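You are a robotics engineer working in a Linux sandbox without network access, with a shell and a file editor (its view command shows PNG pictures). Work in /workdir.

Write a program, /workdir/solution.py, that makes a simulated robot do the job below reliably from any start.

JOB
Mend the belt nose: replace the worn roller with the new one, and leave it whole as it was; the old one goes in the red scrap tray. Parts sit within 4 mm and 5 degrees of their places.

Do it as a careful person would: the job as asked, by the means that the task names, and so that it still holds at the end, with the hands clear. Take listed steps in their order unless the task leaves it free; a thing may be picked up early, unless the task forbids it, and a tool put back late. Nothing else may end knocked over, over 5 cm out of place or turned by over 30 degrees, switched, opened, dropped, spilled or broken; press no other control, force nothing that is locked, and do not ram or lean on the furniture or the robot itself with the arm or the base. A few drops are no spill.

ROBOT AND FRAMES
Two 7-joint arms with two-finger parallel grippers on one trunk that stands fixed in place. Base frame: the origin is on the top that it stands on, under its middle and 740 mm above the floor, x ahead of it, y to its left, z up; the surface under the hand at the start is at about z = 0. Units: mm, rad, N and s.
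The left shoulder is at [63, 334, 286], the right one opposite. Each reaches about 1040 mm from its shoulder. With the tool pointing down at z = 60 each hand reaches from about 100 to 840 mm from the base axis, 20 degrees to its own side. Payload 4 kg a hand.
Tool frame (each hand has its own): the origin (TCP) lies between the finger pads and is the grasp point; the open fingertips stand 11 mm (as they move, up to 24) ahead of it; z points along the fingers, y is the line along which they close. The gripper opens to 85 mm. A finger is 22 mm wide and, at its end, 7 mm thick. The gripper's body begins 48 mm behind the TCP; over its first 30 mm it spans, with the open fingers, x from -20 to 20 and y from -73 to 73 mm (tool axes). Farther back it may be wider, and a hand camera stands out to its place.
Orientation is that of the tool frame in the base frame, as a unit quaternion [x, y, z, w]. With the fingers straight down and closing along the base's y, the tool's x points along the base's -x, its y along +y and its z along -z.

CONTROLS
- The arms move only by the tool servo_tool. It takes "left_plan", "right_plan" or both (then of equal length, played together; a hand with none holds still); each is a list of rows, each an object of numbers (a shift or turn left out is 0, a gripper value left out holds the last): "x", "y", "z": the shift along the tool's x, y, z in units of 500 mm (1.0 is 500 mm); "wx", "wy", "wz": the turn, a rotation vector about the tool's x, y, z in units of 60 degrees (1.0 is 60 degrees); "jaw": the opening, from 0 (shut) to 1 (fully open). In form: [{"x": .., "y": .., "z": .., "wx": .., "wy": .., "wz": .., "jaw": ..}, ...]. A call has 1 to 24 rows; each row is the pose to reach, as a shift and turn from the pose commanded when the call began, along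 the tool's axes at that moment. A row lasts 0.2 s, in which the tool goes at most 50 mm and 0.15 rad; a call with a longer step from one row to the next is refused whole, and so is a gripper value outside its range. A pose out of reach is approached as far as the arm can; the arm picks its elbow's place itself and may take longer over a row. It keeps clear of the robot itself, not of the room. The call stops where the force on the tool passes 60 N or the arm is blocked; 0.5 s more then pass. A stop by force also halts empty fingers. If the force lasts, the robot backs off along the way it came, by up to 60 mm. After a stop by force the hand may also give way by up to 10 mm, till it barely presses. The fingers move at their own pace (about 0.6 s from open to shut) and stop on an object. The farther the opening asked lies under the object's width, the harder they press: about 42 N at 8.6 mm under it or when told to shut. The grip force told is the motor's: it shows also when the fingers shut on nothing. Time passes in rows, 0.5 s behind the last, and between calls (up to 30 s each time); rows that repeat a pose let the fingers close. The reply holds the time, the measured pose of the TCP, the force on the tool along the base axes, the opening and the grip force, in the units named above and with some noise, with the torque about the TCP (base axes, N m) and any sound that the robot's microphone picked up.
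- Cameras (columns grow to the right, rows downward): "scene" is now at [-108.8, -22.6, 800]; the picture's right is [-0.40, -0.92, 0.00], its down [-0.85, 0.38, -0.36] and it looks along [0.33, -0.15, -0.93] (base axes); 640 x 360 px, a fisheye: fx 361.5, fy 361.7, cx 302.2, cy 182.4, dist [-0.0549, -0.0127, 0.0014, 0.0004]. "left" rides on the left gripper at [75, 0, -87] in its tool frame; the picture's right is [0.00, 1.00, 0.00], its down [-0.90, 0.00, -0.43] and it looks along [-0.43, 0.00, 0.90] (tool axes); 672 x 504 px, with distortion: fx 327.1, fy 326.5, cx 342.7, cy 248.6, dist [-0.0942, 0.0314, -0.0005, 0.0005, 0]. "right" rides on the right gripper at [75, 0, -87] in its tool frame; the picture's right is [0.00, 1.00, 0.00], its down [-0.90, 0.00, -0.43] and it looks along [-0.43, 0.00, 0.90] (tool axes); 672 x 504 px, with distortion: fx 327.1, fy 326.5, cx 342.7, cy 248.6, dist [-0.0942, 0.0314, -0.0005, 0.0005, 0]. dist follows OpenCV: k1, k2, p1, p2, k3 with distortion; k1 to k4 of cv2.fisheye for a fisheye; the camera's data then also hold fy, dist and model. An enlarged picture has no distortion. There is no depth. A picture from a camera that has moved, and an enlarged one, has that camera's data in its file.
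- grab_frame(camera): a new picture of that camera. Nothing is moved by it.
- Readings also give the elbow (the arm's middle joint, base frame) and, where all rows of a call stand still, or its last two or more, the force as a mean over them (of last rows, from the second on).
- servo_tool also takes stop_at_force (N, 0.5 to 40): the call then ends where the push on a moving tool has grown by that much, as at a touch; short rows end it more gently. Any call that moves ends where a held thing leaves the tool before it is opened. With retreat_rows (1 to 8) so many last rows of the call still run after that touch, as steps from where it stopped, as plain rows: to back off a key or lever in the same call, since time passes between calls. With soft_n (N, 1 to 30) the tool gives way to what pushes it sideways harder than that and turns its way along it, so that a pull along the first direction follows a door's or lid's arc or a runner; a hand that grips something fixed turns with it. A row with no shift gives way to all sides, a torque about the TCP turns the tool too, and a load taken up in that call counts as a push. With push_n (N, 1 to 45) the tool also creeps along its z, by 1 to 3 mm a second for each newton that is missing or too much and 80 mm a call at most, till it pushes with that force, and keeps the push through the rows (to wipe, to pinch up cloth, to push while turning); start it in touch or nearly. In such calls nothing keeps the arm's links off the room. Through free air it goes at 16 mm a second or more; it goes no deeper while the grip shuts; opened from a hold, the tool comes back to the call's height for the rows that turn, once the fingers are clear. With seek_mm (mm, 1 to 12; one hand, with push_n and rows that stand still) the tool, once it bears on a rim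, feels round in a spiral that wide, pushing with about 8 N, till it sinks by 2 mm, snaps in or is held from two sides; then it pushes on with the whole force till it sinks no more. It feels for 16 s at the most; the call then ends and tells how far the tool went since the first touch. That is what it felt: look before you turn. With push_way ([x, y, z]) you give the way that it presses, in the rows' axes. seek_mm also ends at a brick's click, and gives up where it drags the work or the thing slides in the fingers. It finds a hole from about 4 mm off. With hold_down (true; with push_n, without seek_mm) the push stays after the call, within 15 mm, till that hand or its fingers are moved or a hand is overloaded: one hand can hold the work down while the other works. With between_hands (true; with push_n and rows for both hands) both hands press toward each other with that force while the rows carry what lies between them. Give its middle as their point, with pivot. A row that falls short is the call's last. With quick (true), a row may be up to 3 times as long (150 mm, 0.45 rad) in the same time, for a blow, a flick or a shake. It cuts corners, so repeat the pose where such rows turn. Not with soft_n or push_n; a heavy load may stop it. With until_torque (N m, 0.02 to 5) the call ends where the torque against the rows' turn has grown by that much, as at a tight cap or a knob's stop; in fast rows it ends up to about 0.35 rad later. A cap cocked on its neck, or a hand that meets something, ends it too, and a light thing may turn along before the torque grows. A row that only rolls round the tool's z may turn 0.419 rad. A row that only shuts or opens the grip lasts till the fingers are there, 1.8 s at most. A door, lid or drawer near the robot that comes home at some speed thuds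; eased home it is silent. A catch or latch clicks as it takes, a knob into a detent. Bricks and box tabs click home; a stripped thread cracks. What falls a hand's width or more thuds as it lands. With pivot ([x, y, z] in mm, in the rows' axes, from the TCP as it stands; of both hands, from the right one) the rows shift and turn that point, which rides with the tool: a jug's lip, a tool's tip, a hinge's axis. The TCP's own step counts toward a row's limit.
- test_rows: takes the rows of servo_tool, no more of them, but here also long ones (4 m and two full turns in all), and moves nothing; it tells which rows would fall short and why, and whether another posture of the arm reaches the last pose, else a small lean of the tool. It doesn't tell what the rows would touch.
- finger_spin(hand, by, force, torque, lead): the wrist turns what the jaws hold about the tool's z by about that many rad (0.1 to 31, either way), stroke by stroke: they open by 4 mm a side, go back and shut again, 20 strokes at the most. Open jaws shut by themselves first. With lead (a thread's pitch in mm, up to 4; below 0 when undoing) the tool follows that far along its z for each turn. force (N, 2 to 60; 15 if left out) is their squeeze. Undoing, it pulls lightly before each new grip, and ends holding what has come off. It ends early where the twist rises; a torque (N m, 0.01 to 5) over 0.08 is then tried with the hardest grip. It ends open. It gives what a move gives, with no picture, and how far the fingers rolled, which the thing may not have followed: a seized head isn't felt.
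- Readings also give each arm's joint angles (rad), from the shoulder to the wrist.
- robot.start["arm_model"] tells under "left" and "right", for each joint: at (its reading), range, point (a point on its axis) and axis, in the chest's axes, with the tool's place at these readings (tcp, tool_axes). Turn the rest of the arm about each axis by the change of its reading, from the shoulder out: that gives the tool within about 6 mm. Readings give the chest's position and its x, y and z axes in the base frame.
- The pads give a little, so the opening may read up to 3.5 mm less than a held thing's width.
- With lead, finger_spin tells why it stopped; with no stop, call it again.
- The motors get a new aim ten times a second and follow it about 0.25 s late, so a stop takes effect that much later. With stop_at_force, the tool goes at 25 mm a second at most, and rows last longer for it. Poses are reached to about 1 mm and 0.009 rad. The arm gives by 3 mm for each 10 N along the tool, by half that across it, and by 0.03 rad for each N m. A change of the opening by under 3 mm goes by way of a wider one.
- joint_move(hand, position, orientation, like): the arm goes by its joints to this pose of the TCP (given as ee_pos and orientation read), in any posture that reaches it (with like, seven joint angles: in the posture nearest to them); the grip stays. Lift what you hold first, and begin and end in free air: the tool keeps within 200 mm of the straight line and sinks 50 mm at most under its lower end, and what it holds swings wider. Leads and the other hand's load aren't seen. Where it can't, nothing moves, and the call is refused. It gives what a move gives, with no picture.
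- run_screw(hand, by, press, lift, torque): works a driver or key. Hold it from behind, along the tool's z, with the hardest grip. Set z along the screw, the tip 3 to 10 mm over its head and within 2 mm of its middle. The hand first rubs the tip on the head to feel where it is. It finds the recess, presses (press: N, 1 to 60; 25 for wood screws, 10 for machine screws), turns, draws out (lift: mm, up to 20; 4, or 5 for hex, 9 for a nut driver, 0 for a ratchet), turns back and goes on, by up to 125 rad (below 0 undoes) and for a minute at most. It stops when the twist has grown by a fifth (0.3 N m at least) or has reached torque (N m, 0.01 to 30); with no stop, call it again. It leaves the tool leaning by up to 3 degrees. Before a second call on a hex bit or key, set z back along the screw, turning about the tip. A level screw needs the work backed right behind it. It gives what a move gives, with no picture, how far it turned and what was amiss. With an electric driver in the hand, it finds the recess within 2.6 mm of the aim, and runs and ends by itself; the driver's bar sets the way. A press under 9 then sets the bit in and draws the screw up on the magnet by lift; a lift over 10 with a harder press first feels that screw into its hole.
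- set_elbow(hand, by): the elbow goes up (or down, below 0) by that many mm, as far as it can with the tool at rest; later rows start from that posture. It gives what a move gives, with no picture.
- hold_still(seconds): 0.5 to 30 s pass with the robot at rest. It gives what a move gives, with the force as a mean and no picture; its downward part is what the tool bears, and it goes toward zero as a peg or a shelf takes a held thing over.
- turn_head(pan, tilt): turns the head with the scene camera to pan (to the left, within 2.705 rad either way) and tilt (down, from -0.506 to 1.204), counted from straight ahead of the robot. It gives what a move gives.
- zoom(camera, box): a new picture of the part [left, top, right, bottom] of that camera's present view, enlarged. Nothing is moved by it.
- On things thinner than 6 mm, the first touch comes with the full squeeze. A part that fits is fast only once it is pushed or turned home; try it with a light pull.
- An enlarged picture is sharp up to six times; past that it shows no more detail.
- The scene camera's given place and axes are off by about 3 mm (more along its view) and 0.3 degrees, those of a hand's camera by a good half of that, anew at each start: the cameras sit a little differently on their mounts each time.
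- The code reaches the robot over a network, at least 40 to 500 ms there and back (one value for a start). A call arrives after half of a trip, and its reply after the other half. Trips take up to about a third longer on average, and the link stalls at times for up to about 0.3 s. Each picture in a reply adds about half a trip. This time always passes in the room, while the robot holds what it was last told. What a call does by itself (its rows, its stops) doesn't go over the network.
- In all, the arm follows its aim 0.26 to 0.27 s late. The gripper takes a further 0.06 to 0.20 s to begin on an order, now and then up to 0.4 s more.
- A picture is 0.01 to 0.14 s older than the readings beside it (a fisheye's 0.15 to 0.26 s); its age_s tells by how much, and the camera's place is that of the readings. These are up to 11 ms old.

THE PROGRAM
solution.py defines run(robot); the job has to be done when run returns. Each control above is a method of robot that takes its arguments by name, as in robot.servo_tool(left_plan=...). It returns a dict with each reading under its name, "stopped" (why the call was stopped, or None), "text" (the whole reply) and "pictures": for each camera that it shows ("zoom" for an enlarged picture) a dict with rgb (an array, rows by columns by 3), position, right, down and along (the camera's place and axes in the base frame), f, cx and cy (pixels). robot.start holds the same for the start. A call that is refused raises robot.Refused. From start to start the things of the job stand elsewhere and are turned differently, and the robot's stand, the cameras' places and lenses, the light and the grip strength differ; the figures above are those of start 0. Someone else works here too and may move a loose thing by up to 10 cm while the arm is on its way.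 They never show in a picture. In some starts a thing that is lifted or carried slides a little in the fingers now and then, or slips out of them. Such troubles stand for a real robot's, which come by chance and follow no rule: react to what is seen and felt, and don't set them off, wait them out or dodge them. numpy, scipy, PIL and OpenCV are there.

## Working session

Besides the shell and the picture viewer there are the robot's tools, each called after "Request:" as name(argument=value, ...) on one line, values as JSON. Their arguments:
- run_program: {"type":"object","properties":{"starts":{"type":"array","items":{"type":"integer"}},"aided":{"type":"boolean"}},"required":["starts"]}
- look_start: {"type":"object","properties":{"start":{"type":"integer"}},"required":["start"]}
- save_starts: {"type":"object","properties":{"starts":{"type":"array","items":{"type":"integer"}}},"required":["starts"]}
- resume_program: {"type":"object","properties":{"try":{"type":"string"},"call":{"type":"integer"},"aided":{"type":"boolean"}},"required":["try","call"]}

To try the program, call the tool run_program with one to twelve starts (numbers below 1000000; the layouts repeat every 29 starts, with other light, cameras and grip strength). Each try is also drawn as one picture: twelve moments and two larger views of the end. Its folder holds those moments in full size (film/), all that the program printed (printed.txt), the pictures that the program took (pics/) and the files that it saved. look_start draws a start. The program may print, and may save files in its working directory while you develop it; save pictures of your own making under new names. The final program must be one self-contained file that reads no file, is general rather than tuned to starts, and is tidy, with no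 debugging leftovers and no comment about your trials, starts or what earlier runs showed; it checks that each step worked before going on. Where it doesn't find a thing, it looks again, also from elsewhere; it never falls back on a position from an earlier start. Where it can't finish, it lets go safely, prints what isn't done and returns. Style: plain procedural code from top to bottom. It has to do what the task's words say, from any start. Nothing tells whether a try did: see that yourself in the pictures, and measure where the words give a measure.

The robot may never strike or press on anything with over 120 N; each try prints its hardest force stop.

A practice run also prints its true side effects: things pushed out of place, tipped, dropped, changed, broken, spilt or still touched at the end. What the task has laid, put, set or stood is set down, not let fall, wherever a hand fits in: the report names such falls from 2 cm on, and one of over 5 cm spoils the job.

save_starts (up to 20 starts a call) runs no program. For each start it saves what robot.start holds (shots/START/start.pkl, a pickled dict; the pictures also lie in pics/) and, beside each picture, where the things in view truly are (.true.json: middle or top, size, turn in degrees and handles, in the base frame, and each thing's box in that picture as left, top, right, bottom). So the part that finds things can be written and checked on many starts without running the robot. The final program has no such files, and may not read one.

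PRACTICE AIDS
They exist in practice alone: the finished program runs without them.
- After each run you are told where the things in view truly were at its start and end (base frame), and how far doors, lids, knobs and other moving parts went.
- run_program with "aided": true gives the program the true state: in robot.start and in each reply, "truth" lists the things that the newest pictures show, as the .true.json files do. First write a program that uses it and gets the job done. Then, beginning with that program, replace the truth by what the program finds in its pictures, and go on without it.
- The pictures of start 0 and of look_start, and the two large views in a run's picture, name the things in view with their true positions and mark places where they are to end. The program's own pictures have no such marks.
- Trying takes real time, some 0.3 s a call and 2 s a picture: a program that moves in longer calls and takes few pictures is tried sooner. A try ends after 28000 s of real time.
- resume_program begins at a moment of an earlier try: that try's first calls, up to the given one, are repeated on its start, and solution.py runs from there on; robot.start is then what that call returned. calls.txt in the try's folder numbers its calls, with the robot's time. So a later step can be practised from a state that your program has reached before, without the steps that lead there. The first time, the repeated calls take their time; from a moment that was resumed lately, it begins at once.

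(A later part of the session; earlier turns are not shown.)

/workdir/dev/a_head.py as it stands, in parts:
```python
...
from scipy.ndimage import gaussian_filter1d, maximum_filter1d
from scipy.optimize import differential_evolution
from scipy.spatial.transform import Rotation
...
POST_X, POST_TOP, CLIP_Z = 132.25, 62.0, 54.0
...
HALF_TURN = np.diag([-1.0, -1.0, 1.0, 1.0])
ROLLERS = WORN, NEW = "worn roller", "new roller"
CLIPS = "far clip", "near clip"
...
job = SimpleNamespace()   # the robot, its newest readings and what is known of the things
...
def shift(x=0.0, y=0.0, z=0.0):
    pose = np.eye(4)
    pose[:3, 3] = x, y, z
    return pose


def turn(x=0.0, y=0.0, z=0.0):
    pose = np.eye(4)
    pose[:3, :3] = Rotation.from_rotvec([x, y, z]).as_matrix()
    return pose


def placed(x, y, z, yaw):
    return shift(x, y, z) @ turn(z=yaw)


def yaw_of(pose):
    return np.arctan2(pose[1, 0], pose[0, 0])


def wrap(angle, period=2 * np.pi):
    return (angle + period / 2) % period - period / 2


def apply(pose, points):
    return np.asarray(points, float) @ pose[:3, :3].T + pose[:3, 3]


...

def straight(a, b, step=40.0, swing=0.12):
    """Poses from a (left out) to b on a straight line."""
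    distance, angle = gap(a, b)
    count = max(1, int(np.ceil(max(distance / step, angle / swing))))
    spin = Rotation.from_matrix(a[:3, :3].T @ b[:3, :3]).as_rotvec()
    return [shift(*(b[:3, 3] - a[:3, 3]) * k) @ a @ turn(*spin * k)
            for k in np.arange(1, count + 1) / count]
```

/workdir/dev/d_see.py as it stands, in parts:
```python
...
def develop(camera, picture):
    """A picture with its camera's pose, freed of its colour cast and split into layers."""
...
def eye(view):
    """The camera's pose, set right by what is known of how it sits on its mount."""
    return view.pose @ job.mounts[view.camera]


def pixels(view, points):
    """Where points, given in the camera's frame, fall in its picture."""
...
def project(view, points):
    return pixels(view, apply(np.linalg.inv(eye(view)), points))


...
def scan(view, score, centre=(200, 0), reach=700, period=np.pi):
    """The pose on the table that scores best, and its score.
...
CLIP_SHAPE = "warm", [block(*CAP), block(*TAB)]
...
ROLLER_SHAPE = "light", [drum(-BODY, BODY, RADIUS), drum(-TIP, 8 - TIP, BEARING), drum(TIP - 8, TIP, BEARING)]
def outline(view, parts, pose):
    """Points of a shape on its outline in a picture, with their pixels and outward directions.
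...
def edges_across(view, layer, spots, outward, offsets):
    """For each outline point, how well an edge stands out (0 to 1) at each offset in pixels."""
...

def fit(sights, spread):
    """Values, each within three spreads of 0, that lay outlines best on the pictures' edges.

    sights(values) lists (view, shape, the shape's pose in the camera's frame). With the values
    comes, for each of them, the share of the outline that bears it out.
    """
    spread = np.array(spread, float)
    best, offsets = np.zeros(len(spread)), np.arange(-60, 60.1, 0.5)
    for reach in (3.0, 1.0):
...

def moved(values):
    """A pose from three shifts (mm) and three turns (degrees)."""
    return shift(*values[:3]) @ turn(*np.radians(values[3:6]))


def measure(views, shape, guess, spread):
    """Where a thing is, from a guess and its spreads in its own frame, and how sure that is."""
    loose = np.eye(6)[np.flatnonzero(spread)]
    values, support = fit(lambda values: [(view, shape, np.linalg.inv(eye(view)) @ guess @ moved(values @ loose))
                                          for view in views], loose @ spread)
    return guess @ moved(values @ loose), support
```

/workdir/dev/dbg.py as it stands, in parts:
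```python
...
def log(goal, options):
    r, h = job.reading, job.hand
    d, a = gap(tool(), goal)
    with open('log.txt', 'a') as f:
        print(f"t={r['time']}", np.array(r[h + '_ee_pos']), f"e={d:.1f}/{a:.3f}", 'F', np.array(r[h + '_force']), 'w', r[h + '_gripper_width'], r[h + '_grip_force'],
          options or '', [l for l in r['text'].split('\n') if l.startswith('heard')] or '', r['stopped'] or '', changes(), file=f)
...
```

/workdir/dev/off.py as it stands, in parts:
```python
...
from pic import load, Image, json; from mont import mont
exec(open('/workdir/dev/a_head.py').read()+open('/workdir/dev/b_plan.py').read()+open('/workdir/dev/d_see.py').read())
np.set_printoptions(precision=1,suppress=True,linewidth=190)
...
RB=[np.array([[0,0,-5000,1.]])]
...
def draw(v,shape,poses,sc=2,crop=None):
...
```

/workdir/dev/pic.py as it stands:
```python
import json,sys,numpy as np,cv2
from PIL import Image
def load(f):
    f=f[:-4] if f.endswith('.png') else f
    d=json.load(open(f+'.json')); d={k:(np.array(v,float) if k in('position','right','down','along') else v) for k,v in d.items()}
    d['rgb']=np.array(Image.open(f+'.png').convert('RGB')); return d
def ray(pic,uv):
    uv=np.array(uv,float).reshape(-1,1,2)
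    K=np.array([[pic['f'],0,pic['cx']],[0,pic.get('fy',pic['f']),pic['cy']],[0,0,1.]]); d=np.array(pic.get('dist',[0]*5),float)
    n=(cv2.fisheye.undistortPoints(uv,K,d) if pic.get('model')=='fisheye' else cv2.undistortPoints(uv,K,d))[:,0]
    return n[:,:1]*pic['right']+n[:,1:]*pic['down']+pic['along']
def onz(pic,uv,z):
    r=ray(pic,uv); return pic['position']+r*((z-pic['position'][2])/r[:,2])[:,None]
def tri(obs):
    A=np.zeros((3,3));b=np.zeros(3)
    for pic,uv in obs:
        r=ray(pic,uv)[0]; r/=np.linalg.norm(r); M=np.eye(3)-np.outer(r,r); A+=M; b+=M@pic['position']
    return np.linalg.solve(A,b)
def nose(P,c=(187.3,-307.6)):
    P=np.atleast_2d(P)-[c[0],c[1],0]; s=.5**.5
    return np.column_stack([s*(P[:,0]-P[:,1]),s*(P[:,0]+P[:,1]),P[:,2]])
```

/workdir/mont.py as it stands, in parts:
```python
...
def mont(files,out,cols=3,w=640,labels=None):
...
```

```bash
cd /workdir; cut -c1-230 runs/011_start61/log.txt | sed -e 's/stopped in row \([0-9]*\) (.* hand): the force on the tool changed[^[]*/TOUCH\1 /' | head -70
```

```text
  # keep 1 survey [new  [   9. -188.   18.] 43.0 102] [keep [  94. -214.   71.] -45.0 0] [keep [ 281. -401.   71.] -45.0 0] [worn [ 187. -308.   40.] -45.0 0] [scra [ 393. -491.   15.] -45.0 0] [leaf [286. -38. 133.] -44.0 0]
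  # grip worn roller hold [0.8 0.  2.9] -16.0 like 2 2 0.49 0.49 1.28
  # route 0.11 24
t=10.4 [ 228.1 -305.1  184.2] e=1.5/0.006 F [-0.6 -0.4  0. ] w 53.9 0.0    
t=11.4 [ 228.3 -305.2  184.3] e=1.7/0.003 F [-0.3  0.5 -0.5] w 53.9 0.1    
  # keep 2 over 
  # grip far clip hold [ 1.1  0.  41.4] -4.0 like 0 0 0.0 0.0 0.04
  # route 0.0 18
t=17.0 [ 282.5 -398.3  138.7] e=1.9/0.005 F [-0.4 -0.2 -0.3] w 36.1 0.0    
  # keep 3 pre far clip 
t=20.4 [ 280.2 -400.    96.7] e=1.9/0.003 F [-0.2  0.3  0. ] w 36.1 0.1 {'stop_at_force': 10}   
t=21.7 [ 281.3 -401.4   94.9] e=0.8/0.005 F [ 0.  -0.2  0.9] w 36.5 0.0    
t=22.9 [ 281.4 -401.4   94.9] e=0.8/0.005 F [-0.6 -0.2  0.1] w 36.5 0.1    
t=24.1 [ 281.5 -399.8   96. ] e=1.2/0.008 F [-0.2 -0.2  0.5] w 36.5 0.0    
t=25.3 [ 281.7 -400.    96. ] e=0.0/0.000 F [ 1.3 -1.7  1.1] w 14.0 28.5 {'jaw': 0}   [keep in hand [ 0.4  0.2 25. ] tilt 0]
t=26.9 [ 281.  -399.4  113.5] e=1.0/0.003 F [-0.1  0.5 -0.6] w 14.0 28.1  ['heard: pop']  [keep in hand [-0.2  0.4 25.6] tilt 0]
  # keep 4 lift far clip [keep in hand [-0.2  0.4 25.6] tilt 0]
  # park [ 380.4 -340.     0. ] 1.37
  # route 0.2 15
t=31.6 [ 381.1 -341.1   50.9] e=1.9/0.005 F [-0.2  0.  -0.5] w 14.0 28.3    [keep in hand [ 0.2 -0.1 24.9] tilt 0]
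t=32.8 [ 382.2 -338.8   52. ] e=1.3/0.006 F [-0.5  0.3 -1.2] w 14.0 29.0    [keep in hand [ 0.1 -0.1 25.1] tilt 0]
t=34.1 [ 381.2 -339.1   51.6] e=0.3/0.008 F [0.7 0.  0.2] w 14.0 28.7    [keep in hand [ 0.4 -0.2 24.6] tilt 1]
t=35.4 [ 381.5 -338.2   51.5] e=1.1/0.005 F [ 0.1 -0.5 -0.5] w 14.0 28.9    [keep in hand [ 0.  -0.5 25.6] tilt 0]
  # keep 5 hover far clip [keep in hand [ 0.  -0.5 25.6] tilt 0]
t=37.6 [ 380.3 -339.4   42.5] e=9.2/0.004 F [0.1 0.6 0.1] w 14.0 28.7 {'stop_at_force': 3}  TOUCH6 
t=39.9 [ 380.6 -338.4   41.9] e=0.0/0.000 F [-1.2 -0.1 -0.6] w 35.8 0.0 {'jaw': 36.0}   [keep [ 379. -339.   17.] -45.0 0]
t=41.5 [ 383.5 -336.3   87.9] e=1.4/0.000 F [0.1 0.5 0. ] w 35.8 0.1    
  # keep 6 left far clip 
  # grip near clip hold [ 7.6  0.  43. ] -24.0 like 0 0 0.01 0.01 0.51
  # route 0.4 17
t=46.6 [ 110.4 -197.8  137.1] e=2.4/0.005 F [-0.6  0.2 -0.2] w 35.8 0.1    
  # keep 7 pre near clip 
t=50.1 [  98.5 -208.7   96.8] e=0.6/0.012 F [0.2 0.6 0.5] w 35.8 0.0 {'stop_at_force': 10}   
t=51.3 [  99.6 -208.9   96.9] e=0.8/0.003 F [1.  0.3 0.4] w 35.8 0.1    
t=52.5 [  98.6 -209.8   97.9] e=1.1/0.003 F [ 0.3  0.3 -0.5] w 35.8 0.1    
t=53.7 [  98.5 -208.6   96.7] e=0.7/0.003 F [-0.7  0.4  1. ] w 35.8 0.1    
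t=54.9 [  98.7 -208.7   96.7] e=0.0/0.000 F [ 0.8 -0.2  0.6] w 14.0 28.5 {'jaw': 0} ['heard: pop']  [keep in hand [ 4.   0.4 26.4] tilt 0]
t=56.5 [  98.5 -208.   113.2] e=0.9/0.003 F [-0.5 -0.2  0.2] w 14.0 28.3    [keep in hand [ 3.9 -0.3 27. ] tilt 0]
  # keep 8 lift near clip [keep in hand [ 3.9 -0.3 27. ] tilt 0]
  # park [-86.9  86.7   0. ] 3.57
  # route 10.94 44
t=66.0 [ 40.6 -13.3 313.4] e=2.2/0.009 F [0.8 0.  0.3] w 14.0 29.1    [keep in hand [ 4.   0.1 26.9] tilt 2]
t=71.1 [-84.5  89.8  52.8] e=3.7/0.012 F [0.2 0.3 0.1] w 14.0 29.3    [keep in hand [ 3.8 -0.4 26.5] tilt 0]
t=72.3 [-81.5  92.8  53.2] e=0.8/0.010 F [ 0.2  0.4 -1.1] w 14.0 28.7    [keep in hand [ 4.8  0.1 26.6] tilt 0]
t=73.5 [-80.4  92.4  53.9] e=1.4/0.005 F [ 0.5  0.6 -0.2] w 14.0 28.4    [keep in hand [ 4.   0.6 26.6] tilt 0]
t=74.7 [-81.2  92.4  53.8] e=0.9/0.005 F [0.1 0.8 0. ] w 14.0 29.0    [keep in hand [ 3.8  0.4 26.5] tilt 0]
  # keep 9 hover near clip [keep in hand [ 3.8  0.4 26.5] tilt 0]
t=76.9 [-81.5  92.3  43.1] e=8.1/0.005 F [ 0.3 -0.7  1. ] w 14.0 28.9 {'stop_at_force': 3}  TOUCH6 
t=79.0 [-81.4  92.4  43.1] e=0.0/0.000 F [-0.5  0.2  0.1] w 36.0 0.1 {'jaw': 36.0}   [keep [-87.  87.  17.] -45.0 0]
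t=80.6 [-66.9 102.6  82.6] e=3.3/0.000 F [-0.3  0.1  0.5] w 36.0 0.1    
  # keep 10 left near clip 
  # grip worn roller hold [ 3.1  0.  14.7] -12.0 like 2 13 0.55 0.27 2.54
  # route 11.19 37
t=91.3 [ 208.6 -200.7  264.8] e=5.3/0.005 F [-0.9 -0.2  1.1] w 54.0 0.1    
t=95.0 [ 209.3 -296.8   99.4] e=7.2/0.007 F [0.2 1.1 0.3] w 54.0 0.0    
  # keep 11 pre worn roller 
t=98.7 [ 193.7 -309.1   54.1] e=2.6/0.005 F [ 0.1  0.9 -0.2] w 54.0 0.1 {'stop_at_force': 10}   
t=100.0 [ 192.7 -306.2   52.6] e=1.3/0.003 F [ 0.  -0.2 -0.1] w 54.0 0.1    
t=101.2 [ 192.6 -307.2   53.5] e=0.6/0.003 F [ 0.1 -0.5  0. ] w 54.0 0.0    
t=102.9 [ 192.9 -307.1   53.3] e=0.0/0.000 F [ 0.7 -1.   0.5] w 35.6 28.9 {'jaw': 0}   [worn in hand [-0.6 -0.  14.6] tilt 0]
t=105.5 [ 194.4 -307.2   97.5] e=1.7/0.002 F [-0.1  0.7 -3.6] w 35.6 28.0    [worn in hand [-0.9  0.2 14.9] tilt 0]
  # keep 12 lift worn roller [worn in hand [-0.9  0.2 14.9] tilt 0]
  # keep 13 tray [worn in hand [-0.9  0.2 14.9] tilt 0]
  # route 0.29 24
t=112.0 [ 389.6 -493.9   76.8] e=1.4/0.003 F [ 0.2  0.6 -2.8] w 35.6 29.1    [worn in hand [-0.8  0.4 14.3] tilt 20]
t=113.0 [ 389.7 -494.    77.2] e=1.5/0.003 F [-0.2  0.7 -3.7] w 35.6 28.9    [worn in hand [-0.7  0.5 14.7] tilt 20]
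t=114.3 [ 391.1 -492.7   76.2] e=0.8/0.006 F [ 0.5  0.7 -2.5] w 35.6 28.7    [worn in hand [-0.2  0.6 14.6] tilt 20]
t=115.5 [ 391.2 -492.7   76.1] e=0.9/0.003 F [ 0.   0.2 -4.2] w 35.6 28.4    [worn in hand [-0.2  0.6 14.5] tilt 20]
t=116.7 [ 390.  -493.6   76.8] e=0.9/0.005 F [-0.2  0.  -4.7] w 35.6 29.4    [worn in hand [-0.1  0.4 15.2] tilt 20]
  # keep 14 hover worn roller [worn in hand [-0.8 -0.3 15.3] tilt 20]
```

```bash
cd /workdir && cat > lg.sh <<'E'
#!/bin/bash
sed -e 's/stopped in row \([0-9]*\) (.* hand): the force on the tool changed[^[]*/TOUCH\1 /' -e "s/'stop_at_force'/sf/" -e 's/  */ /g' -e 's/\[ /[/g' runs/$1*/log.txt | sed -n "${2:-1},${3:-9999}p" | cut -c1-${4:-200}
E
chmod +x lg.sh; ./lg.sh 011 71; ls -la --time-style=full-iso runs/011_start61 | head -30
```

```text
t=120.3 [390.1 -493. 36.5] e=5.9/0.004 F [1.2 -0.3 -0.6] w 35.6 28.6 {sf: 4} TOUCH13 [worn in hand [-1.1 0. 15.1] tilt 20] [scra in hand [1.1 -0.7 21.7] tilt 0]
t=122.4 [390.2 -493.1 36.6] e=0.0/0.000 F [-0.4 -0.5 0.8] w 54.2 0.1 {'jaw': 54.0} [worn [397. -495. 22.] -135.0 1]
t=124.0 [383.8 -499. 79.8] e=1.1/0.000 F [0.4 -0.1 0.2] w 54.2 0.0 
 # keep 15 left worn roller 
 # grip new roller hold [7.9 0. 12.7] -32.0 like 14 12 3.68 0.0 6.12
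 # route 0.2 31
t=131.7 [141.8 -156.3 122.3] e=2.8/0.007 F [0.3 -0.7 -0.9] w 54.2 0.0 
t=134.1 [66.3 -147.4 133. ] e=2.5/0.005 F [-0.6 -0.4 0. ] w 54.2 0.1 
 # keep 16 far new roller 
 # route 0.0 5
t=136.7 [32.9 -168.1 69.9] e=2.3/0.008 F [0.5 -0.2 0.1] w 54.2 0.0 
 # keep 17 pre new roller 
t=140.2 [18.6 -181.8 31.3] e=3.5/0.010 F [2.3 2.5 8.2] w 54.8 2.4 {sf: 10} 
t=141.5 [17. -180.6 30.7] e=3.1/0.009 F [3.2 6.6 10.9] w 56.0 4.0 
t=142.7 [16.1 -180.2 30.9] e=3.1/0.011 F [5.1 9.7 10.2] w 56.2 5.1 [new in hand [-2.3 1.8 16.4] tilt 102]
t=143.9 [17. -180.9 30.6] e=2.8/0.010 F [8.1 12.9 10.2] w 56.2 5.9 [new in hand [-2.5 0.8 16.3] tilt 102]
t=145.6 [11.3 -192.3 33.1] e=0.0/0.000 F [-2.1 -0.4 13.7] w 35.9 28.7 {'jaw': 0} [new in hand [-3.1 0.1 20. ] tilt 103]
t=147.3 [12.7 -189.9 45.5] e=5.4/0.006 F [-0.3 0. -3.8] w 35.9 28.6 [new in hand [-2.3 0.1 19.9] tilt 103]
 # keep 18 lift new roller [new in hand [-2.3 0.1 19.9] tilt 103]
 # route 0.93 26
t=154.7 [192.4 -312.6 125.6] e=1.0/0.003 F [0.2 -0.2 -4.5] w 35.9 28.2 [new in hand [-2.5 0.6 20. ] tilt 106]
t=156.1 [191.6 -312.5 94.1] e=1.6/0.007 F [-0.1 0.8 -2.4] w 35.9 28.5 [new in hand [-2.7 0.8 19.6] tilt 106]
t=157.3 [193.5 -313.3 94.7] e=0.9/0.008 F [0.6 0.3 -3.2] w 35.7 28.4 [new in hand [-2.5 0.8 20. ] tilt 106]
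t=158.6 [192.2 -313.6 94.7] e=0.4/0.008 F [-0.4 0.4 -3.8] w 35.7 28.6 [new in hand [-3.5 -0.3 19.5] tilt 107]
t=159.8 [192.1 -313.5 94.7] e=0.5/0.005 F [0.6 -0.1 -3.7] w 35.7 28.5 [new in hand [-3.3 -0.3 19.4] tilt 106]
 # keep 19 hover new roller [new in hand [-3.3 -0.3 19.4] tilt 106]
t=162.8 [192.7 -315.4 74.2] e=24.5/0.010 F [1.5 0.1 -1.6] w 35.7 28.3 {sf: 10} TOUCH9 [new in hand [-2.6 -0.5 19.7] tilt 105]
 # seated at [0.6 -0.5 21.7]
t=165.1 [192.5 -314.4 74. ] e=0.0/0.000 F [-0.3 0.1 0.1] w 54.1 0.1 {'jaw': 54.0} [new [184. -305. 59.] -45.0 105]
t=166.8 [209.5 -331.2 110.6] e=1.5/0.000 F [-0.3 0.7 -0.1] w 54.1 0.1 
 # keep 20 left new roller 
 # grip near clip hold [7.6 0. 43. ] -24.0 like 0 0 0.0 0.01 0.55
 # route 241.71 38
total 19976
drwxr-xr-x  4 agent agent    4096 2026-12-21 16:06:22.066127219 +0000 .
drwxr-xr-x 28 agent agent    4096 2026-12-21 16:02:37.062119465 +0000 ..
-rw-r--r--  1 agent agent    2254 1970-01-01 00:00:00.000000000 +0000 calls.txt
drwxr-xr-x  2 agent agent    4096 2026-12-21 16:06:22.042127218 +0000 film
-rw-r--r--  1 agent agent 1396168 1970-01-01 00:00:00.000000000 +0000 film.png
-rw-r--r--  1 agent agent    8988 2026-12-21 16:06:07.310126711 +0000 log.txt
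-rw-r--r--  1 agent agent 1434710 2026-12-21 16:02:46.329287227 +0000 look01_survey.pkl
-rw-r--r--  1 agent agent 1182829 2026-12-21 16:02:58.517788005 +0000 look02_over.pkl
-rw-r--r--  1 agent agent  948612 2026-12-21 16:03:04.420392382 +0000 look03_pre_far_clip.pkl
-rw-r--r--  1 agent agent  965737 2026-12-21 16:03:14.999675824 +0000 look04_lift_far_clip.pkl
-rw-r--r--  1 agent agent  909880 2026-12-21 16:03:24.492639176 +0000 look05_hover_far_clip.pkl
-rw-r--r--  1 agent agent  896092 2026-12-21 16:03:31.584707421 +0000 look06_left_far_clip.pkl
-rw-r--r--  1 agent agent  973212 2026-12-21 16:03:37.402121544 +0000 look07_pre_near_clip.pkl
-rw-r--r--  1 agent agent  961132 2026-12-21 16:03:47.896726618 +0000 look08_lift_near_clip.pkl
-rw-r--r--  1 agent agent  824770 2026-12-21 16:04:07.508538889 +0000 look09_hover_near_clip.pkl
-rw-r--r--  1 agent agent  824562 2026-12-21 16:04:14.681327284 +0000 look10_left_near_clip.pkl
-rw-r--r--  1 agent agent  983017 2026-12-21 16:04:32.354432971 +0000 look11_pre_worn_roller.pkl
-rw-r--r--  1 agent agent  968692 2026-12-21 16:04:46.386930924 +0000 look12_lift_worn_roller.pkl
-rw-r--r--  1 agent agent  344964 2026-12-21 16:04:48.265375526 +0000 look13_tray.pkl
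-rw-r--r--  1 agent agent  943349 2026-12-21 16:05:00.802401314 +0000 look14_hover_worn_roller.pkl
-rw-r--r--  1 agent agent  952657 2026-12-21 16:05:10.156332343 +0000 look15_left_worn_roller.pkl
-rw-r--r--  1 agent agent  977702 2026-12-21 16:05:20.649121202 +0000 look16_far_new_roller.pkl
-rw-r--r--  1 agent agent  968558 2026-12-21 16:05:25.181287594 +0000 look17_pre_new_roller.pkl
-rw-r--r--  1 agent agent  960790 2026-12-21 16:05:37.855044344 +0000 look18_lift_new_roller.pkl
-rw-r--r--  1 agent agent  955695 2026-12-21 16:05:54.393474896 +0000 look19_hover_new_roller.pkl
-rw-r--r--  1 agent agent  965505 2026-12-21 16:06:03.306126573 +0000 look20_left_new_roller.pkl
drwxr-xr-x  2 agent agent    4096 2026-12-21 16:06:03.071699511 +0000 pics
-rw-r--r--  1 agent agent      42 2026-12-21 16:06:07.310126711 +0000 printed.txt
-rw-r--r--  1 agent agent   39016 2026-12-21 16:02:37.068941816 +0000 solution.py
```

View /workdir/runs/011_start61/film.png

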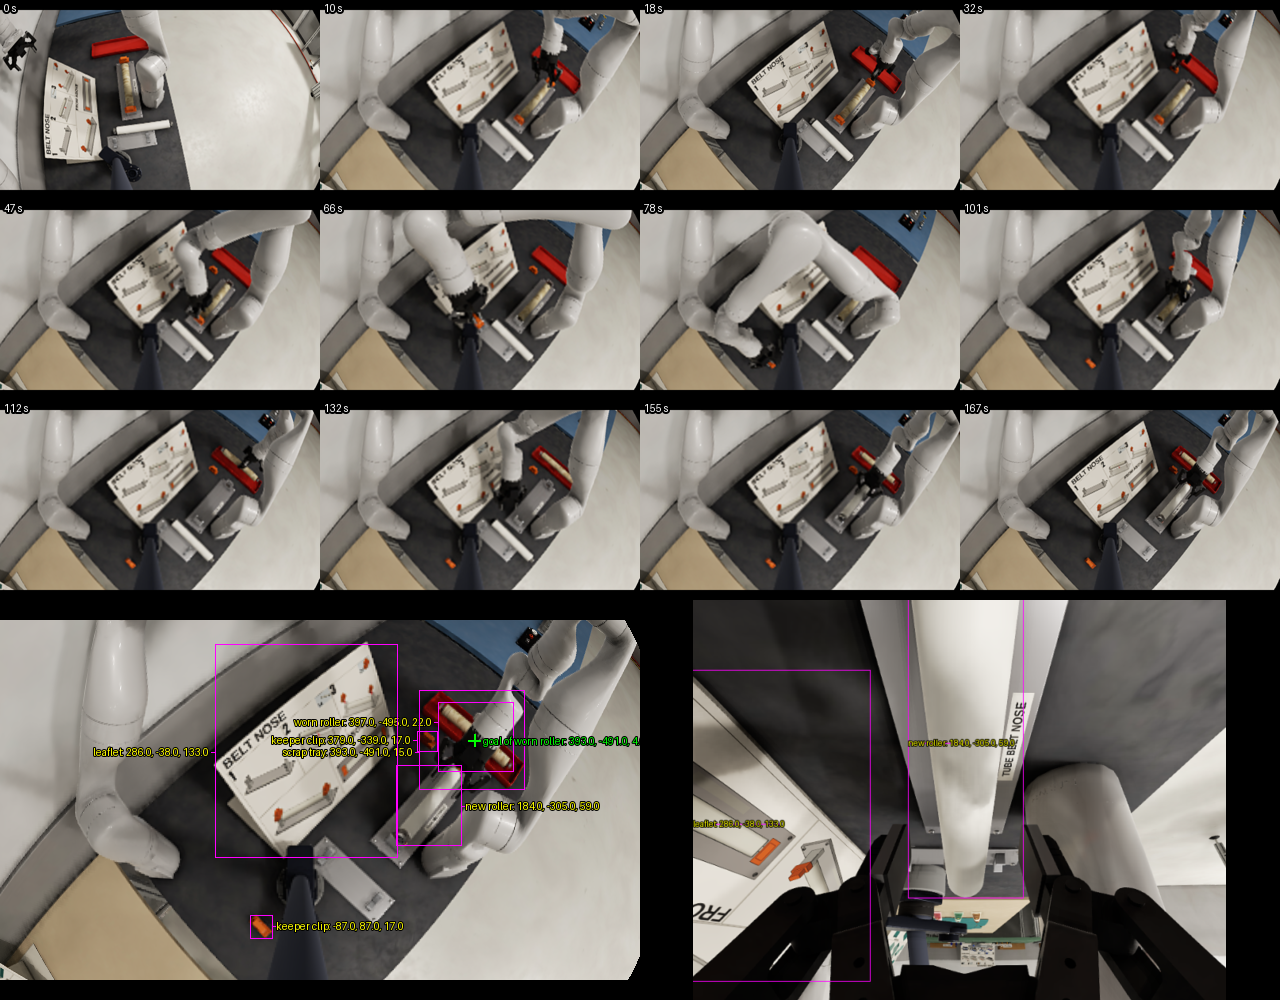

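```bash
cd /workdir && cat >> dev/off.py <<'E'
import pickle
def looks(run,pat='*'):
    for f in sorted(glob.glob(f'/workdir/runs/{run}/look{pat}.pkl')):
        d=pickle.load(open(f,'rb')); vs=[]
        for s in d['views']:
            p={**s['lens'],'rgb':cv2.imdecode(s['lens']['rgb'],1)}; job.cast[s['camera']]=s['cast']; RB[0]=s['robot']; vs.append(develop(s['camera'],p))
        d['views']=vs; d['file']=f.split('runs/')[1]; yield SimpleNamespace(**d)
def tpose(L,name,near):
    ts=[t for t in L.truth if t['name']==('keeper clip' if 'clip' in name else name)]
    t=min(ts,key=lambda t:np.linalg.norm(near[:3,3]-t['centre'])); c=t['centre']
    if 'clip' in name: return placed(*c[:2],c[2]-17,yaw_of(near)+wrap(np.radians(t['yaw']+90)-yaw_of(near),np.pi))
    return placed(*c,yaw_of(near)+wrap(np.radians(t['yaw'])-yaw_of(near),np.pi))
def err(T,m):
    e=np.linalg.inv(T)@m; return np.append(e[:3,3],np.degrees(Rotation.from_matrix(e[:3,:3]).as_rotvec()))
E
cat > /tmp/t.py <<'E'
exec(open('/workdir/dev/off.py').read())
ims=[];lab=[]
for L in looks('011*'):
    for v in L.views:
        if v.camera=='scene' and 'dist' not in v.lens: ims.append(Image.fromarray(v.lens['rgb'])); lab.append(L.tag)
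mont(ims,'/tmp/m1.png',5,380,lab)
E
python3 /tmp/t.py
```

```text
(no output)
```

View /tmp/m1.png

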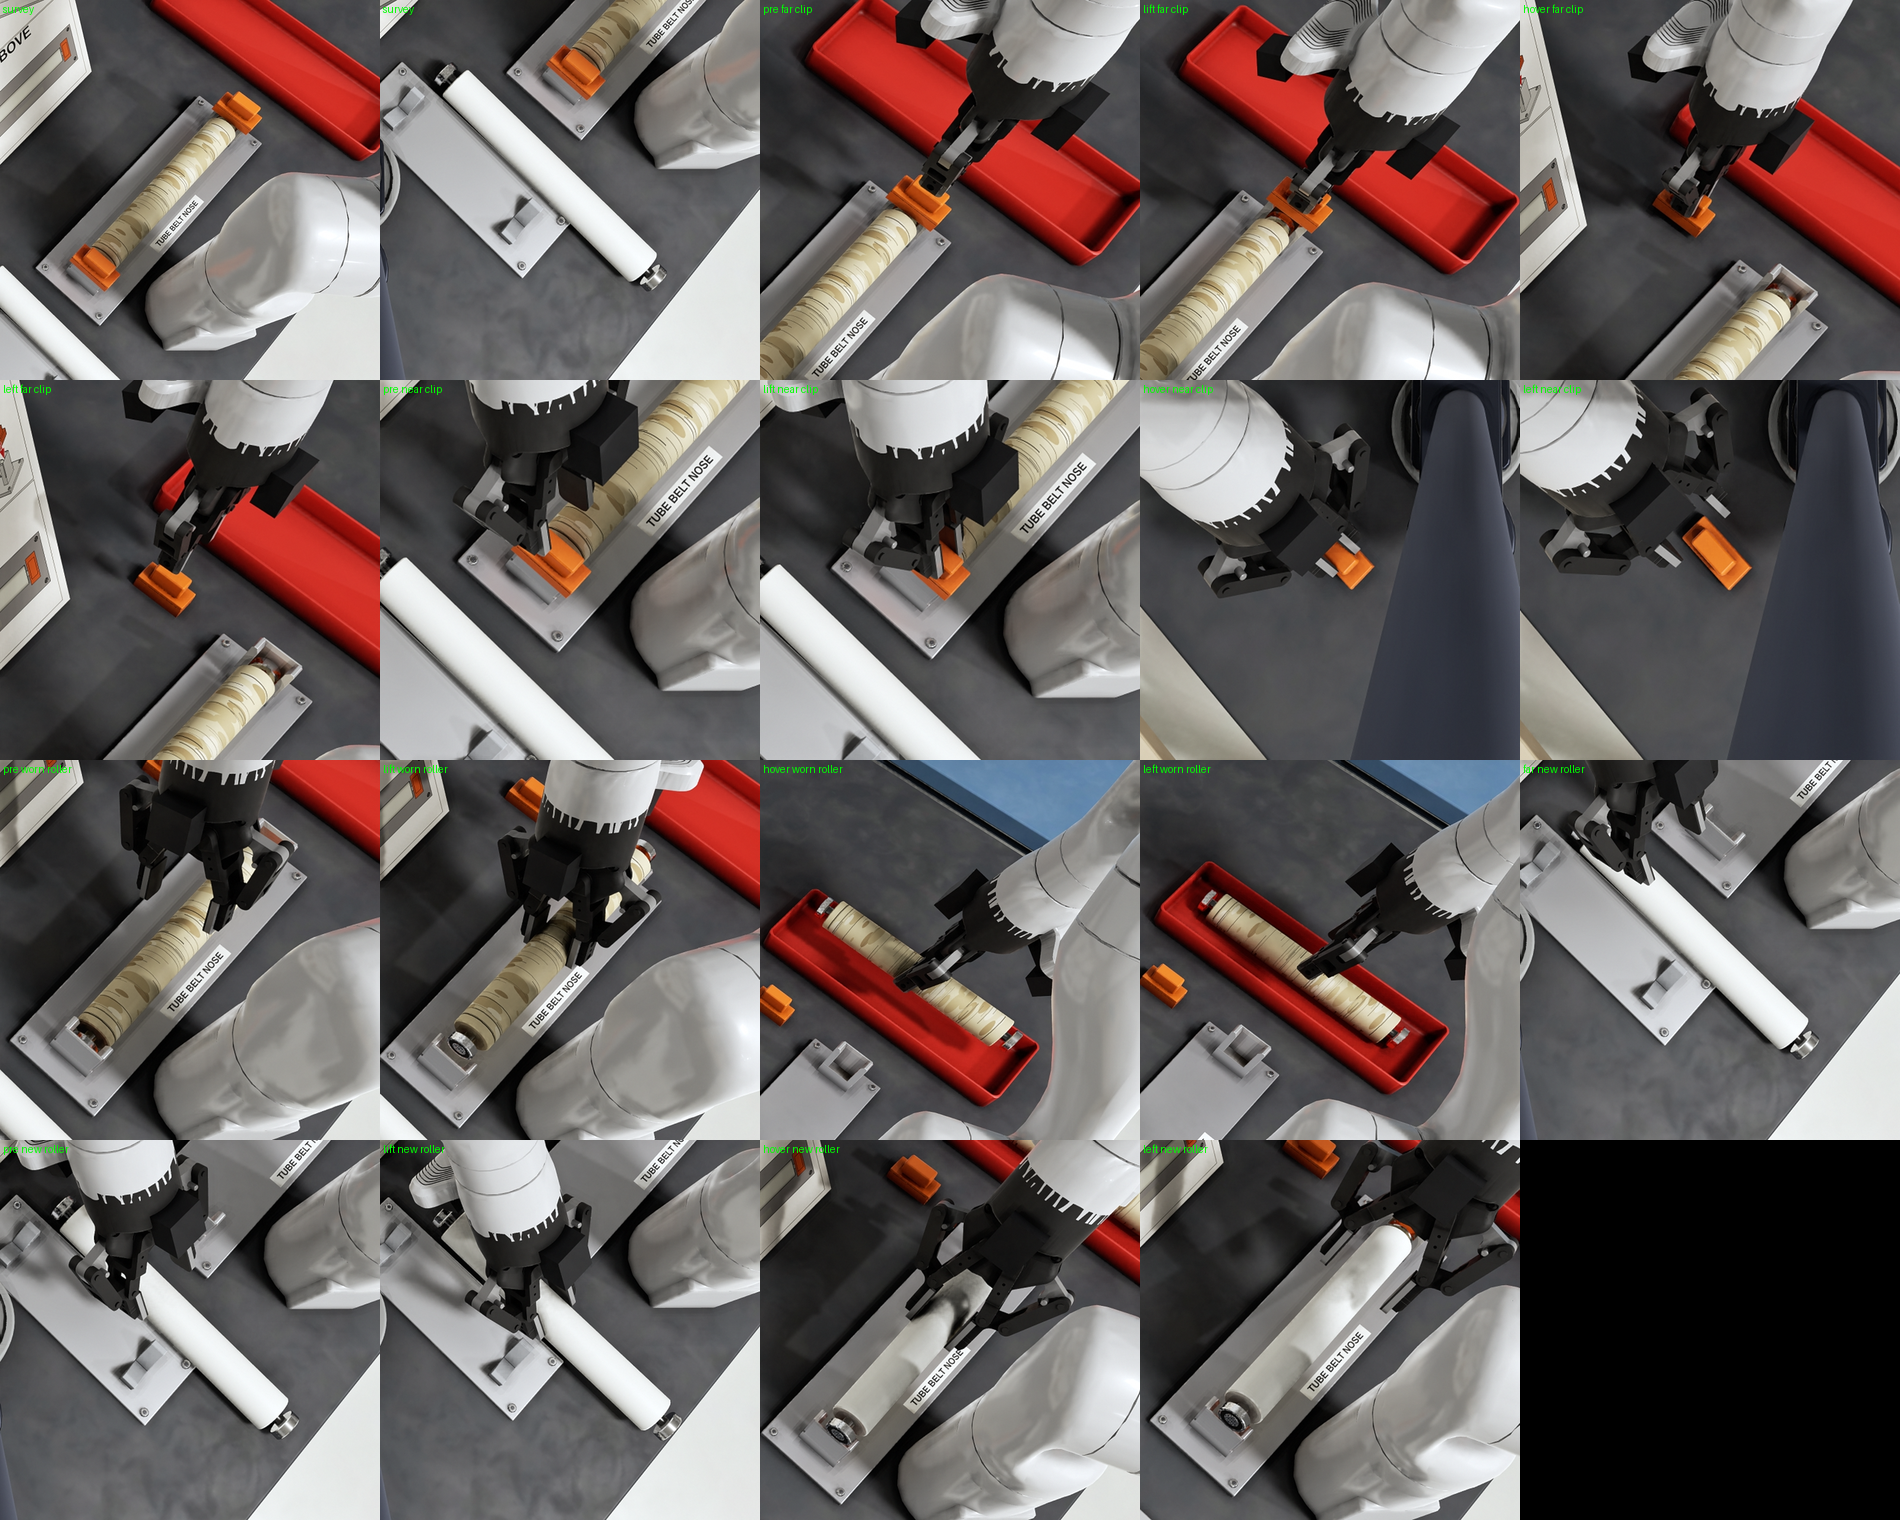

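```bash
cd /workdir && python3 - <<'E'
s=open('dev/d_see.py').read()
a=s.index('def fit(sights'); 
s=s[:a]+'''def moved(values):
    """A pose from three shifts (mm) and three turns (degrees)."""
    return shift(*values[:3]) @ turn(*np.radians(values[3:]))


def measure(views, shape, guess, spread):
    """The pose that lays a shape's outline best on the edges in the pictures.

    It is sought within three spreads (shifts and turns in the shape's frame) of the guess. With it
    comes, for each of the six, the share of the outline that bears it out.
    """
    layer, parts = shape
    loose = np.diag(spread)[np.flatnonzero(spread)]
    best, offsets = np.zeros(len(loose)), np.arange(-120, 120.1, 0.5)
    for reach in (3.0, 1.0, 0.3):
        edges, slopes = np.zeros((0, len(offsets))), np.zeros((0, 6))
        for view in filter(None, views):
            pose = np.linalg.inv(eye(view)) @ guess @ moved(best @ loose)
            points, spots, outward = outline(view, parts, pose)
            if len(points):
                edges = np.vstack([edges, edges_across(view, layer, spots, outward, offsets)])
                slopes = np.vstack([slopes, np.column_stack(
                    [((pixels(view, apply(pose @ moved(nudge), points)) - spots) * outward).sum(axis=1) * 100
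                     for nudge in np.eye(6) / 100])])
        if len(edges) < 12:
            return guess, np.zeros(6)

        def met(table, steps):
            places = np.clip((slopes @ loose.T @ steps - offsets[0]) * 2, 0, len(offsets) - 1.001)
            whole, rows = places.astype(int), np.arange(len(table))[:, None]
            return table[rows, whole] + (places - whole) * (table[rows, whole + 1] - table[rows, whole])

        table = edges + gaussian_filter1d(edges, 0.4 * reach * np.linalg.norm(slopes @ loose.T, axis=1).mean(), axis=1)
        step = differential_evolution(
            lambda steps: ((best[:, None] + steps) ** 2).sum(axis=0) * 2 - met(table, steps).sum(axis=0),
            [(-reach, reach)] * len(loose), strategy="randtobest1bin", popsize=25, maxiter=80, tol=1e-3, seed=0,
            polish=False, x0=0 * best, vectorized=True, updating="deferred").x
        best = best + step
    found = met(maximum_filter1d(edges, 7, axis=1), step[:, None]) > 0.55
    return guess @ moved(best @ loose), (found * np.abs(slopes)).sum(axis=0) / (np.abs(slopes).sum(axis=0) + 5)


def calibrate():
    """Place the nose, and the cameras on their mounts, so that all sightings of the seated clips agree."""
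    def unpack(values):
        return (first @ moved([*values[:2] * 10, 0, 0, 0, values[2] * 3]),
                {"scene": moved(values[3:9] * [3, 3, 5, 0.3, 0.3, 0.3]),
                 job.hand: moved(values[9:] * [1.7, 1.7, 2.8, 0.17, 0.17, 0.17])})

    def misfit(values):
        nose, mounts = unpack(values)
        return np.concatenate([values] + [
            (pixels(view, apply(np.linalg.inv(view.pose @ mounts[view.camera]) @ nose @ POSTS[name], corners))
             - spots).ravel() / 3 for view, name, spots in job.sightings])

    first, corners = job.nose, np.vstack(CLIP_SHAPE[1])
    job.nose, mounts = unpack(least_squares(misfit, np.zeros(15), loss="soft_l1").x)
    job.mounts.update(mounts)


'''
open('dev/d_see.py','w').write(s)
s=open('dev/a_head.py').read()
s=s.replace('import differential_evolution','import differential_evolution, least_squares')
s=s.replace('''def straight(a, b''','''POSTS = {name: placed(x, 0, CLIP_Z, np.pi / 2) for name, x in zip(CLIPS, (POST_X, -POST_X))}


def straight(a, b''')
open('dev/a_head.py','w').write(s)
E
cat > dev/tfit.py <<'E'
exec(open('/workdir/dev/off.py').read())
run=sys.argv[1]; show=sys.argv[2] if len(sys.argv)>2 else 'zzz'
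Ls=list(looks(run)); T=Ls[0].nose; job.hand='right' if T[1,3]<0 else 'left'
T=placed(187.4,np.sign(T[1,3])*307.6,0,yaw_of(T)) if abs(T[0,3]-187)<2 else T
g,_=scan(Ls[0].views[0],like_nose); job.nose=g if g[:2,0]@T[:2,0]>0 else g@HALF_TURN
job.sightings=[]; corners=np.vstack(CLIP_SHAPE[1]); ims=[]; lab=[]
def sight(v,name,sp):
    m,sup=measure([v],CLIP_SHAPE,job.nose@POSTS[name],(sp,sp,2,0,0,2)); print('  sight',v.camera,name,err(T@POSTS[name],m),(sup*100).round())
    if min(sup[:2])>.5: job.sightings.append((v,name,project(v,apply(m,corners))))
    if show in 'sight': ims.append(draw(v,CLIP_SHAPE,[m],1,200)); lab.append(name)
def cal():
    calibrate(); print('CAL nose',err(T,job.nose),'scene',err(np.eye(4),job.mounts['scene']),'hand',err(np.eye(4),job.mounts[job.hand]))
for n in CLIPS: sight(Ls[0].views[1],n,3)
cal()
for v,n in zip([v for v in Ls[1].views if 'dist' not in v.lens],CLIPS): sight(v,n,5)
cal()
done=set()
for L in Ls[2:]:
    if not hasattr(L,'name'): continue
    kind=L.tag.split()[0]; t0=time.time()
    if kind=='pre' and L.name in CLIPS and L.name not in done:
        done.add(L.name); sight(L.views[-1],L.name,3); cal()
    Tp=tpose(L,L.name,L.guess); held=kind in('lift','hover'); shape=CLIP_SHAPE if L.name in CLIPS else ROLLER_SHAPE
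    sp=((3,.5,3,.3,4,.3) if held else (3,3,1,0,0,3)) if L.name in CLIPS else ((4,.5,3,0,2,.3) if held else (4,3,4,0,.5,1.5))
    g=L.guess@moved(np.array(sp)*[1,-1,.5,0,.5,1])
    out=f'{L.tag:18s}'
    for vs in (L.views,L.views[:1],L.views[1:]):
        m,sup=measure(vs,shape,g,sp); e=err(Tp,m); e[3]=0; out+=f' {np.delete(e,3)} {(sup[:3]*100).round().astype(int)} |'
        if vs is L.views and show in L.tag:
            for v in vs: ims.append(draw(v,shape,[m],1 if 'dist' not in v.lens and L.name in CLIPS and v.camera!='scene' else 2,None if L.name in ROLLERS else 230 if v.camera!='scene' else 90)); lab.append(L.tag)
    print(out.replace('  ',' '),round(time.time()-t0,1))
if ims: mont(ims,'/tmp/m1.png',4 if 'clip' in show or show=='sight' else 3,450 if 'clip' in show or show=='sight' else 640,lab)
E
python3 dev/tfit.py '011*' clip
```

```text
  sight scene far clip [5.8 5.1 0.5 0.  0.  0.9] [64. 77. 74. 63. 54. 54.]
  sight scene near clip [4.2 3.4 1.2 0.  0.  0.8] [81. 88. 78. 71. 65. 70.]
CAL nose [-1.1  6.   0.   0.   0.   0.4] scene [-0.5 -0.3 -2.4  0.1  0.  -0. ] hand [0. 0. 0. 0. 0. 0.]
  sight right far clip [6.9 1.1 0.  0.  0.  0.4] [0. 0. 0. 0. 0. 0.]
CAL nose [-0.5  5.1  0.   0.   0.   0.4] scene [-0.1 -0.3 -2.2  0.1  0.1 -0. ] hand [0. 0. 0. 0. 0. 0.]
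  sight right far clip [ 2.5 -0.1  3.1  0.   0.   0. ] [60. 94. 57. 85. 43. 90.]
CAL nose [0.1 1.5 0.  0.  0.  0.1] scene [ 0.6  0.  -2.1  0.1  0.2  0.1] hand [-0.1 -0.9  2.8  0.   0.  -0. ]
pre far clip    [ 1.6 -0.1 -0.1 0.  0. ] [57 92 58] | [1.4 0.5 0.3 0. 0.9] [52 67 63] | [ 1.8 -0.1 0.4 0.  0. ] [60 93 57] | 1.0
lift far clip   [ 2.3 0.4 -0. -1.1 0.6] [53 72 43] | [ 1.9 0.1 0.1 -0.2 0.6] [42 33 31] | [2.3 0.4 0.7 0.6 0.7] [55 74 44] | 1.2
hover far clip   [ 2.8 -0.9 0.4 -2.8 0.6] [60 86 54] | [-0.1 -0.9 -0.4 -0.2 0.6] [61 74 72] | [ 2.9 -0.9 1.8 -0.7 0.6] [64 82 48] | 1.1
left far clip   [ 2.4 -0.9 2.  0.  0. ] [61 93 63] | [-0.3 -1.1 0.2 0.  0.7] [54 73 68] | [ 2.9 -0.9 3.4 0.  0.1] [57 91 52] | 0.8
  sight right near clip [ 3.  -0.6  0.8  0.   0.  -0.2] [62. 82. 56. 66. 67. 84.]
CAL nose [ 0.3  2.2  0.   0.   0.  -0.1] scene [ 0.2 -0.5 -1.7  0.1  0.2  0.3] hand [-0.1 -1.1  3.1  0.   0.  -0. ]
pre near clip   [ 2. -0.5 -0.5 0. -0. ] [61 88 60] | [ 1.1 -0.1 0.5 0.  0.2] [81 87 81] | [ 2.8 -0.6 0.5 0. -0.1] [63 84 57] | 1.1
lift near clip   [ 1.5 -0.7 -1.4 0.4 0.2] [66 59 54] | [ 1.1 -0.7 -0.4 -0.5 0.1] [79 65 59] | [ 1.7 -0.7 -0.1 3.1 0.1] [66 61 56] | 1.5
hover near clip  [ 2.3 -0.2 -2.5 -4.2 0.3] [89 82 84] | [ 1.7 -0.  1.6 2.2 0.2] [85 33 36] | [ 2.5 -0.2 -2.4 -4.4 0.3] [86 83 83] | 1.3
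left near clip   [ 3.4 -0.3 0.8 0. -0.2] [67 86 62] | [ 2.3 -1.5 0.5 0. -0.2] [84 54 35] | [ 3.5 -0.3 0.9 0. -0.2] [68 86 60] | 0.7
pre worn roller  [ 7.9 -3.3 3.5 0.4 -0.2] [72 66 68] | [ 7.5 2.2 3.4 0.4 -0.1] [74 83 80] | [ 3. -5.9 -1.  0.6 -0.3] [49 81 79] | 1.1
lift worn roller  [ 3.3 -0.7 -3.6 0. -0.2] [70 82 78] | [ 5.7 1.7 4.3 1. -0. ] [70 77 77] | [ 3.8 -0.8 -3.6 -0. -0.1] [58 95 93] | 1.3
hover worn roller [ 6.5 0.2 -2.7 0.4 -0.2] [70 83 67] | [ 0.2 -0.8 2.8 0.7 0.1] [73 91 92] | [ 5.3 0.2 -2.7 0.3 -0.2] [58 95 93] | 1.5
left worn roller  [-1.5 0.4 -5.1 0.2 -0.3] [69 89 76] | [-0.1 -3.5 6.2 0.4 0. ] [76 88 88] | [ 3.7 0.4 -2.6 0.2 -0.3] [66 99 94] | 1.8
far new roller   [ 2.1 -1. -0.1 -0.  0.1] [84 96 89] | [ 1.9 -1.5 -1.5 0.3 -0.1] [91 98 96] | [ 1.2 -0.6 -3.2 0.2 0.1] [45 92 71] | 1.9
pre new roller   [ 2. -0.7 -2.1 0.8 0.4] [81 91 90] | [ 2.2 -1.1 -0.3 0.1 -0. ] [86 94 91] | [ 3.2 -0.4 -3.3 0.2 0.1] [36 95 92] | 1.7
lift new roller  [ 1.4 -0.7 -1. -0.7 0.3] [70 52 54] | [ 1.8 -0.3 0.  0.5 0. ] [86 96 92] | [ 9.7 0.3 -2.6 -0.3 0.3] [32 66 71] | 1.3
hover new roller  [10.2 0.2 -2.4 1. -0.7] [42 65 63] | [ 7.3 0.7 1.4 0.5 -0.4] [72 79 67] | [14.8 -0.5 -4. -0.2 -0.2] [32 85 87] | 1.5
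left new roller  [ 9.1 0.7 -3.4 0.8 0.4] [75 74 54] | [10.5 0.7 -6.8 0.4 0.5] [81 93 75] | [ 9.8 -2.6 -15.  0.1  1.5] [32 69 65] | 1.6
```

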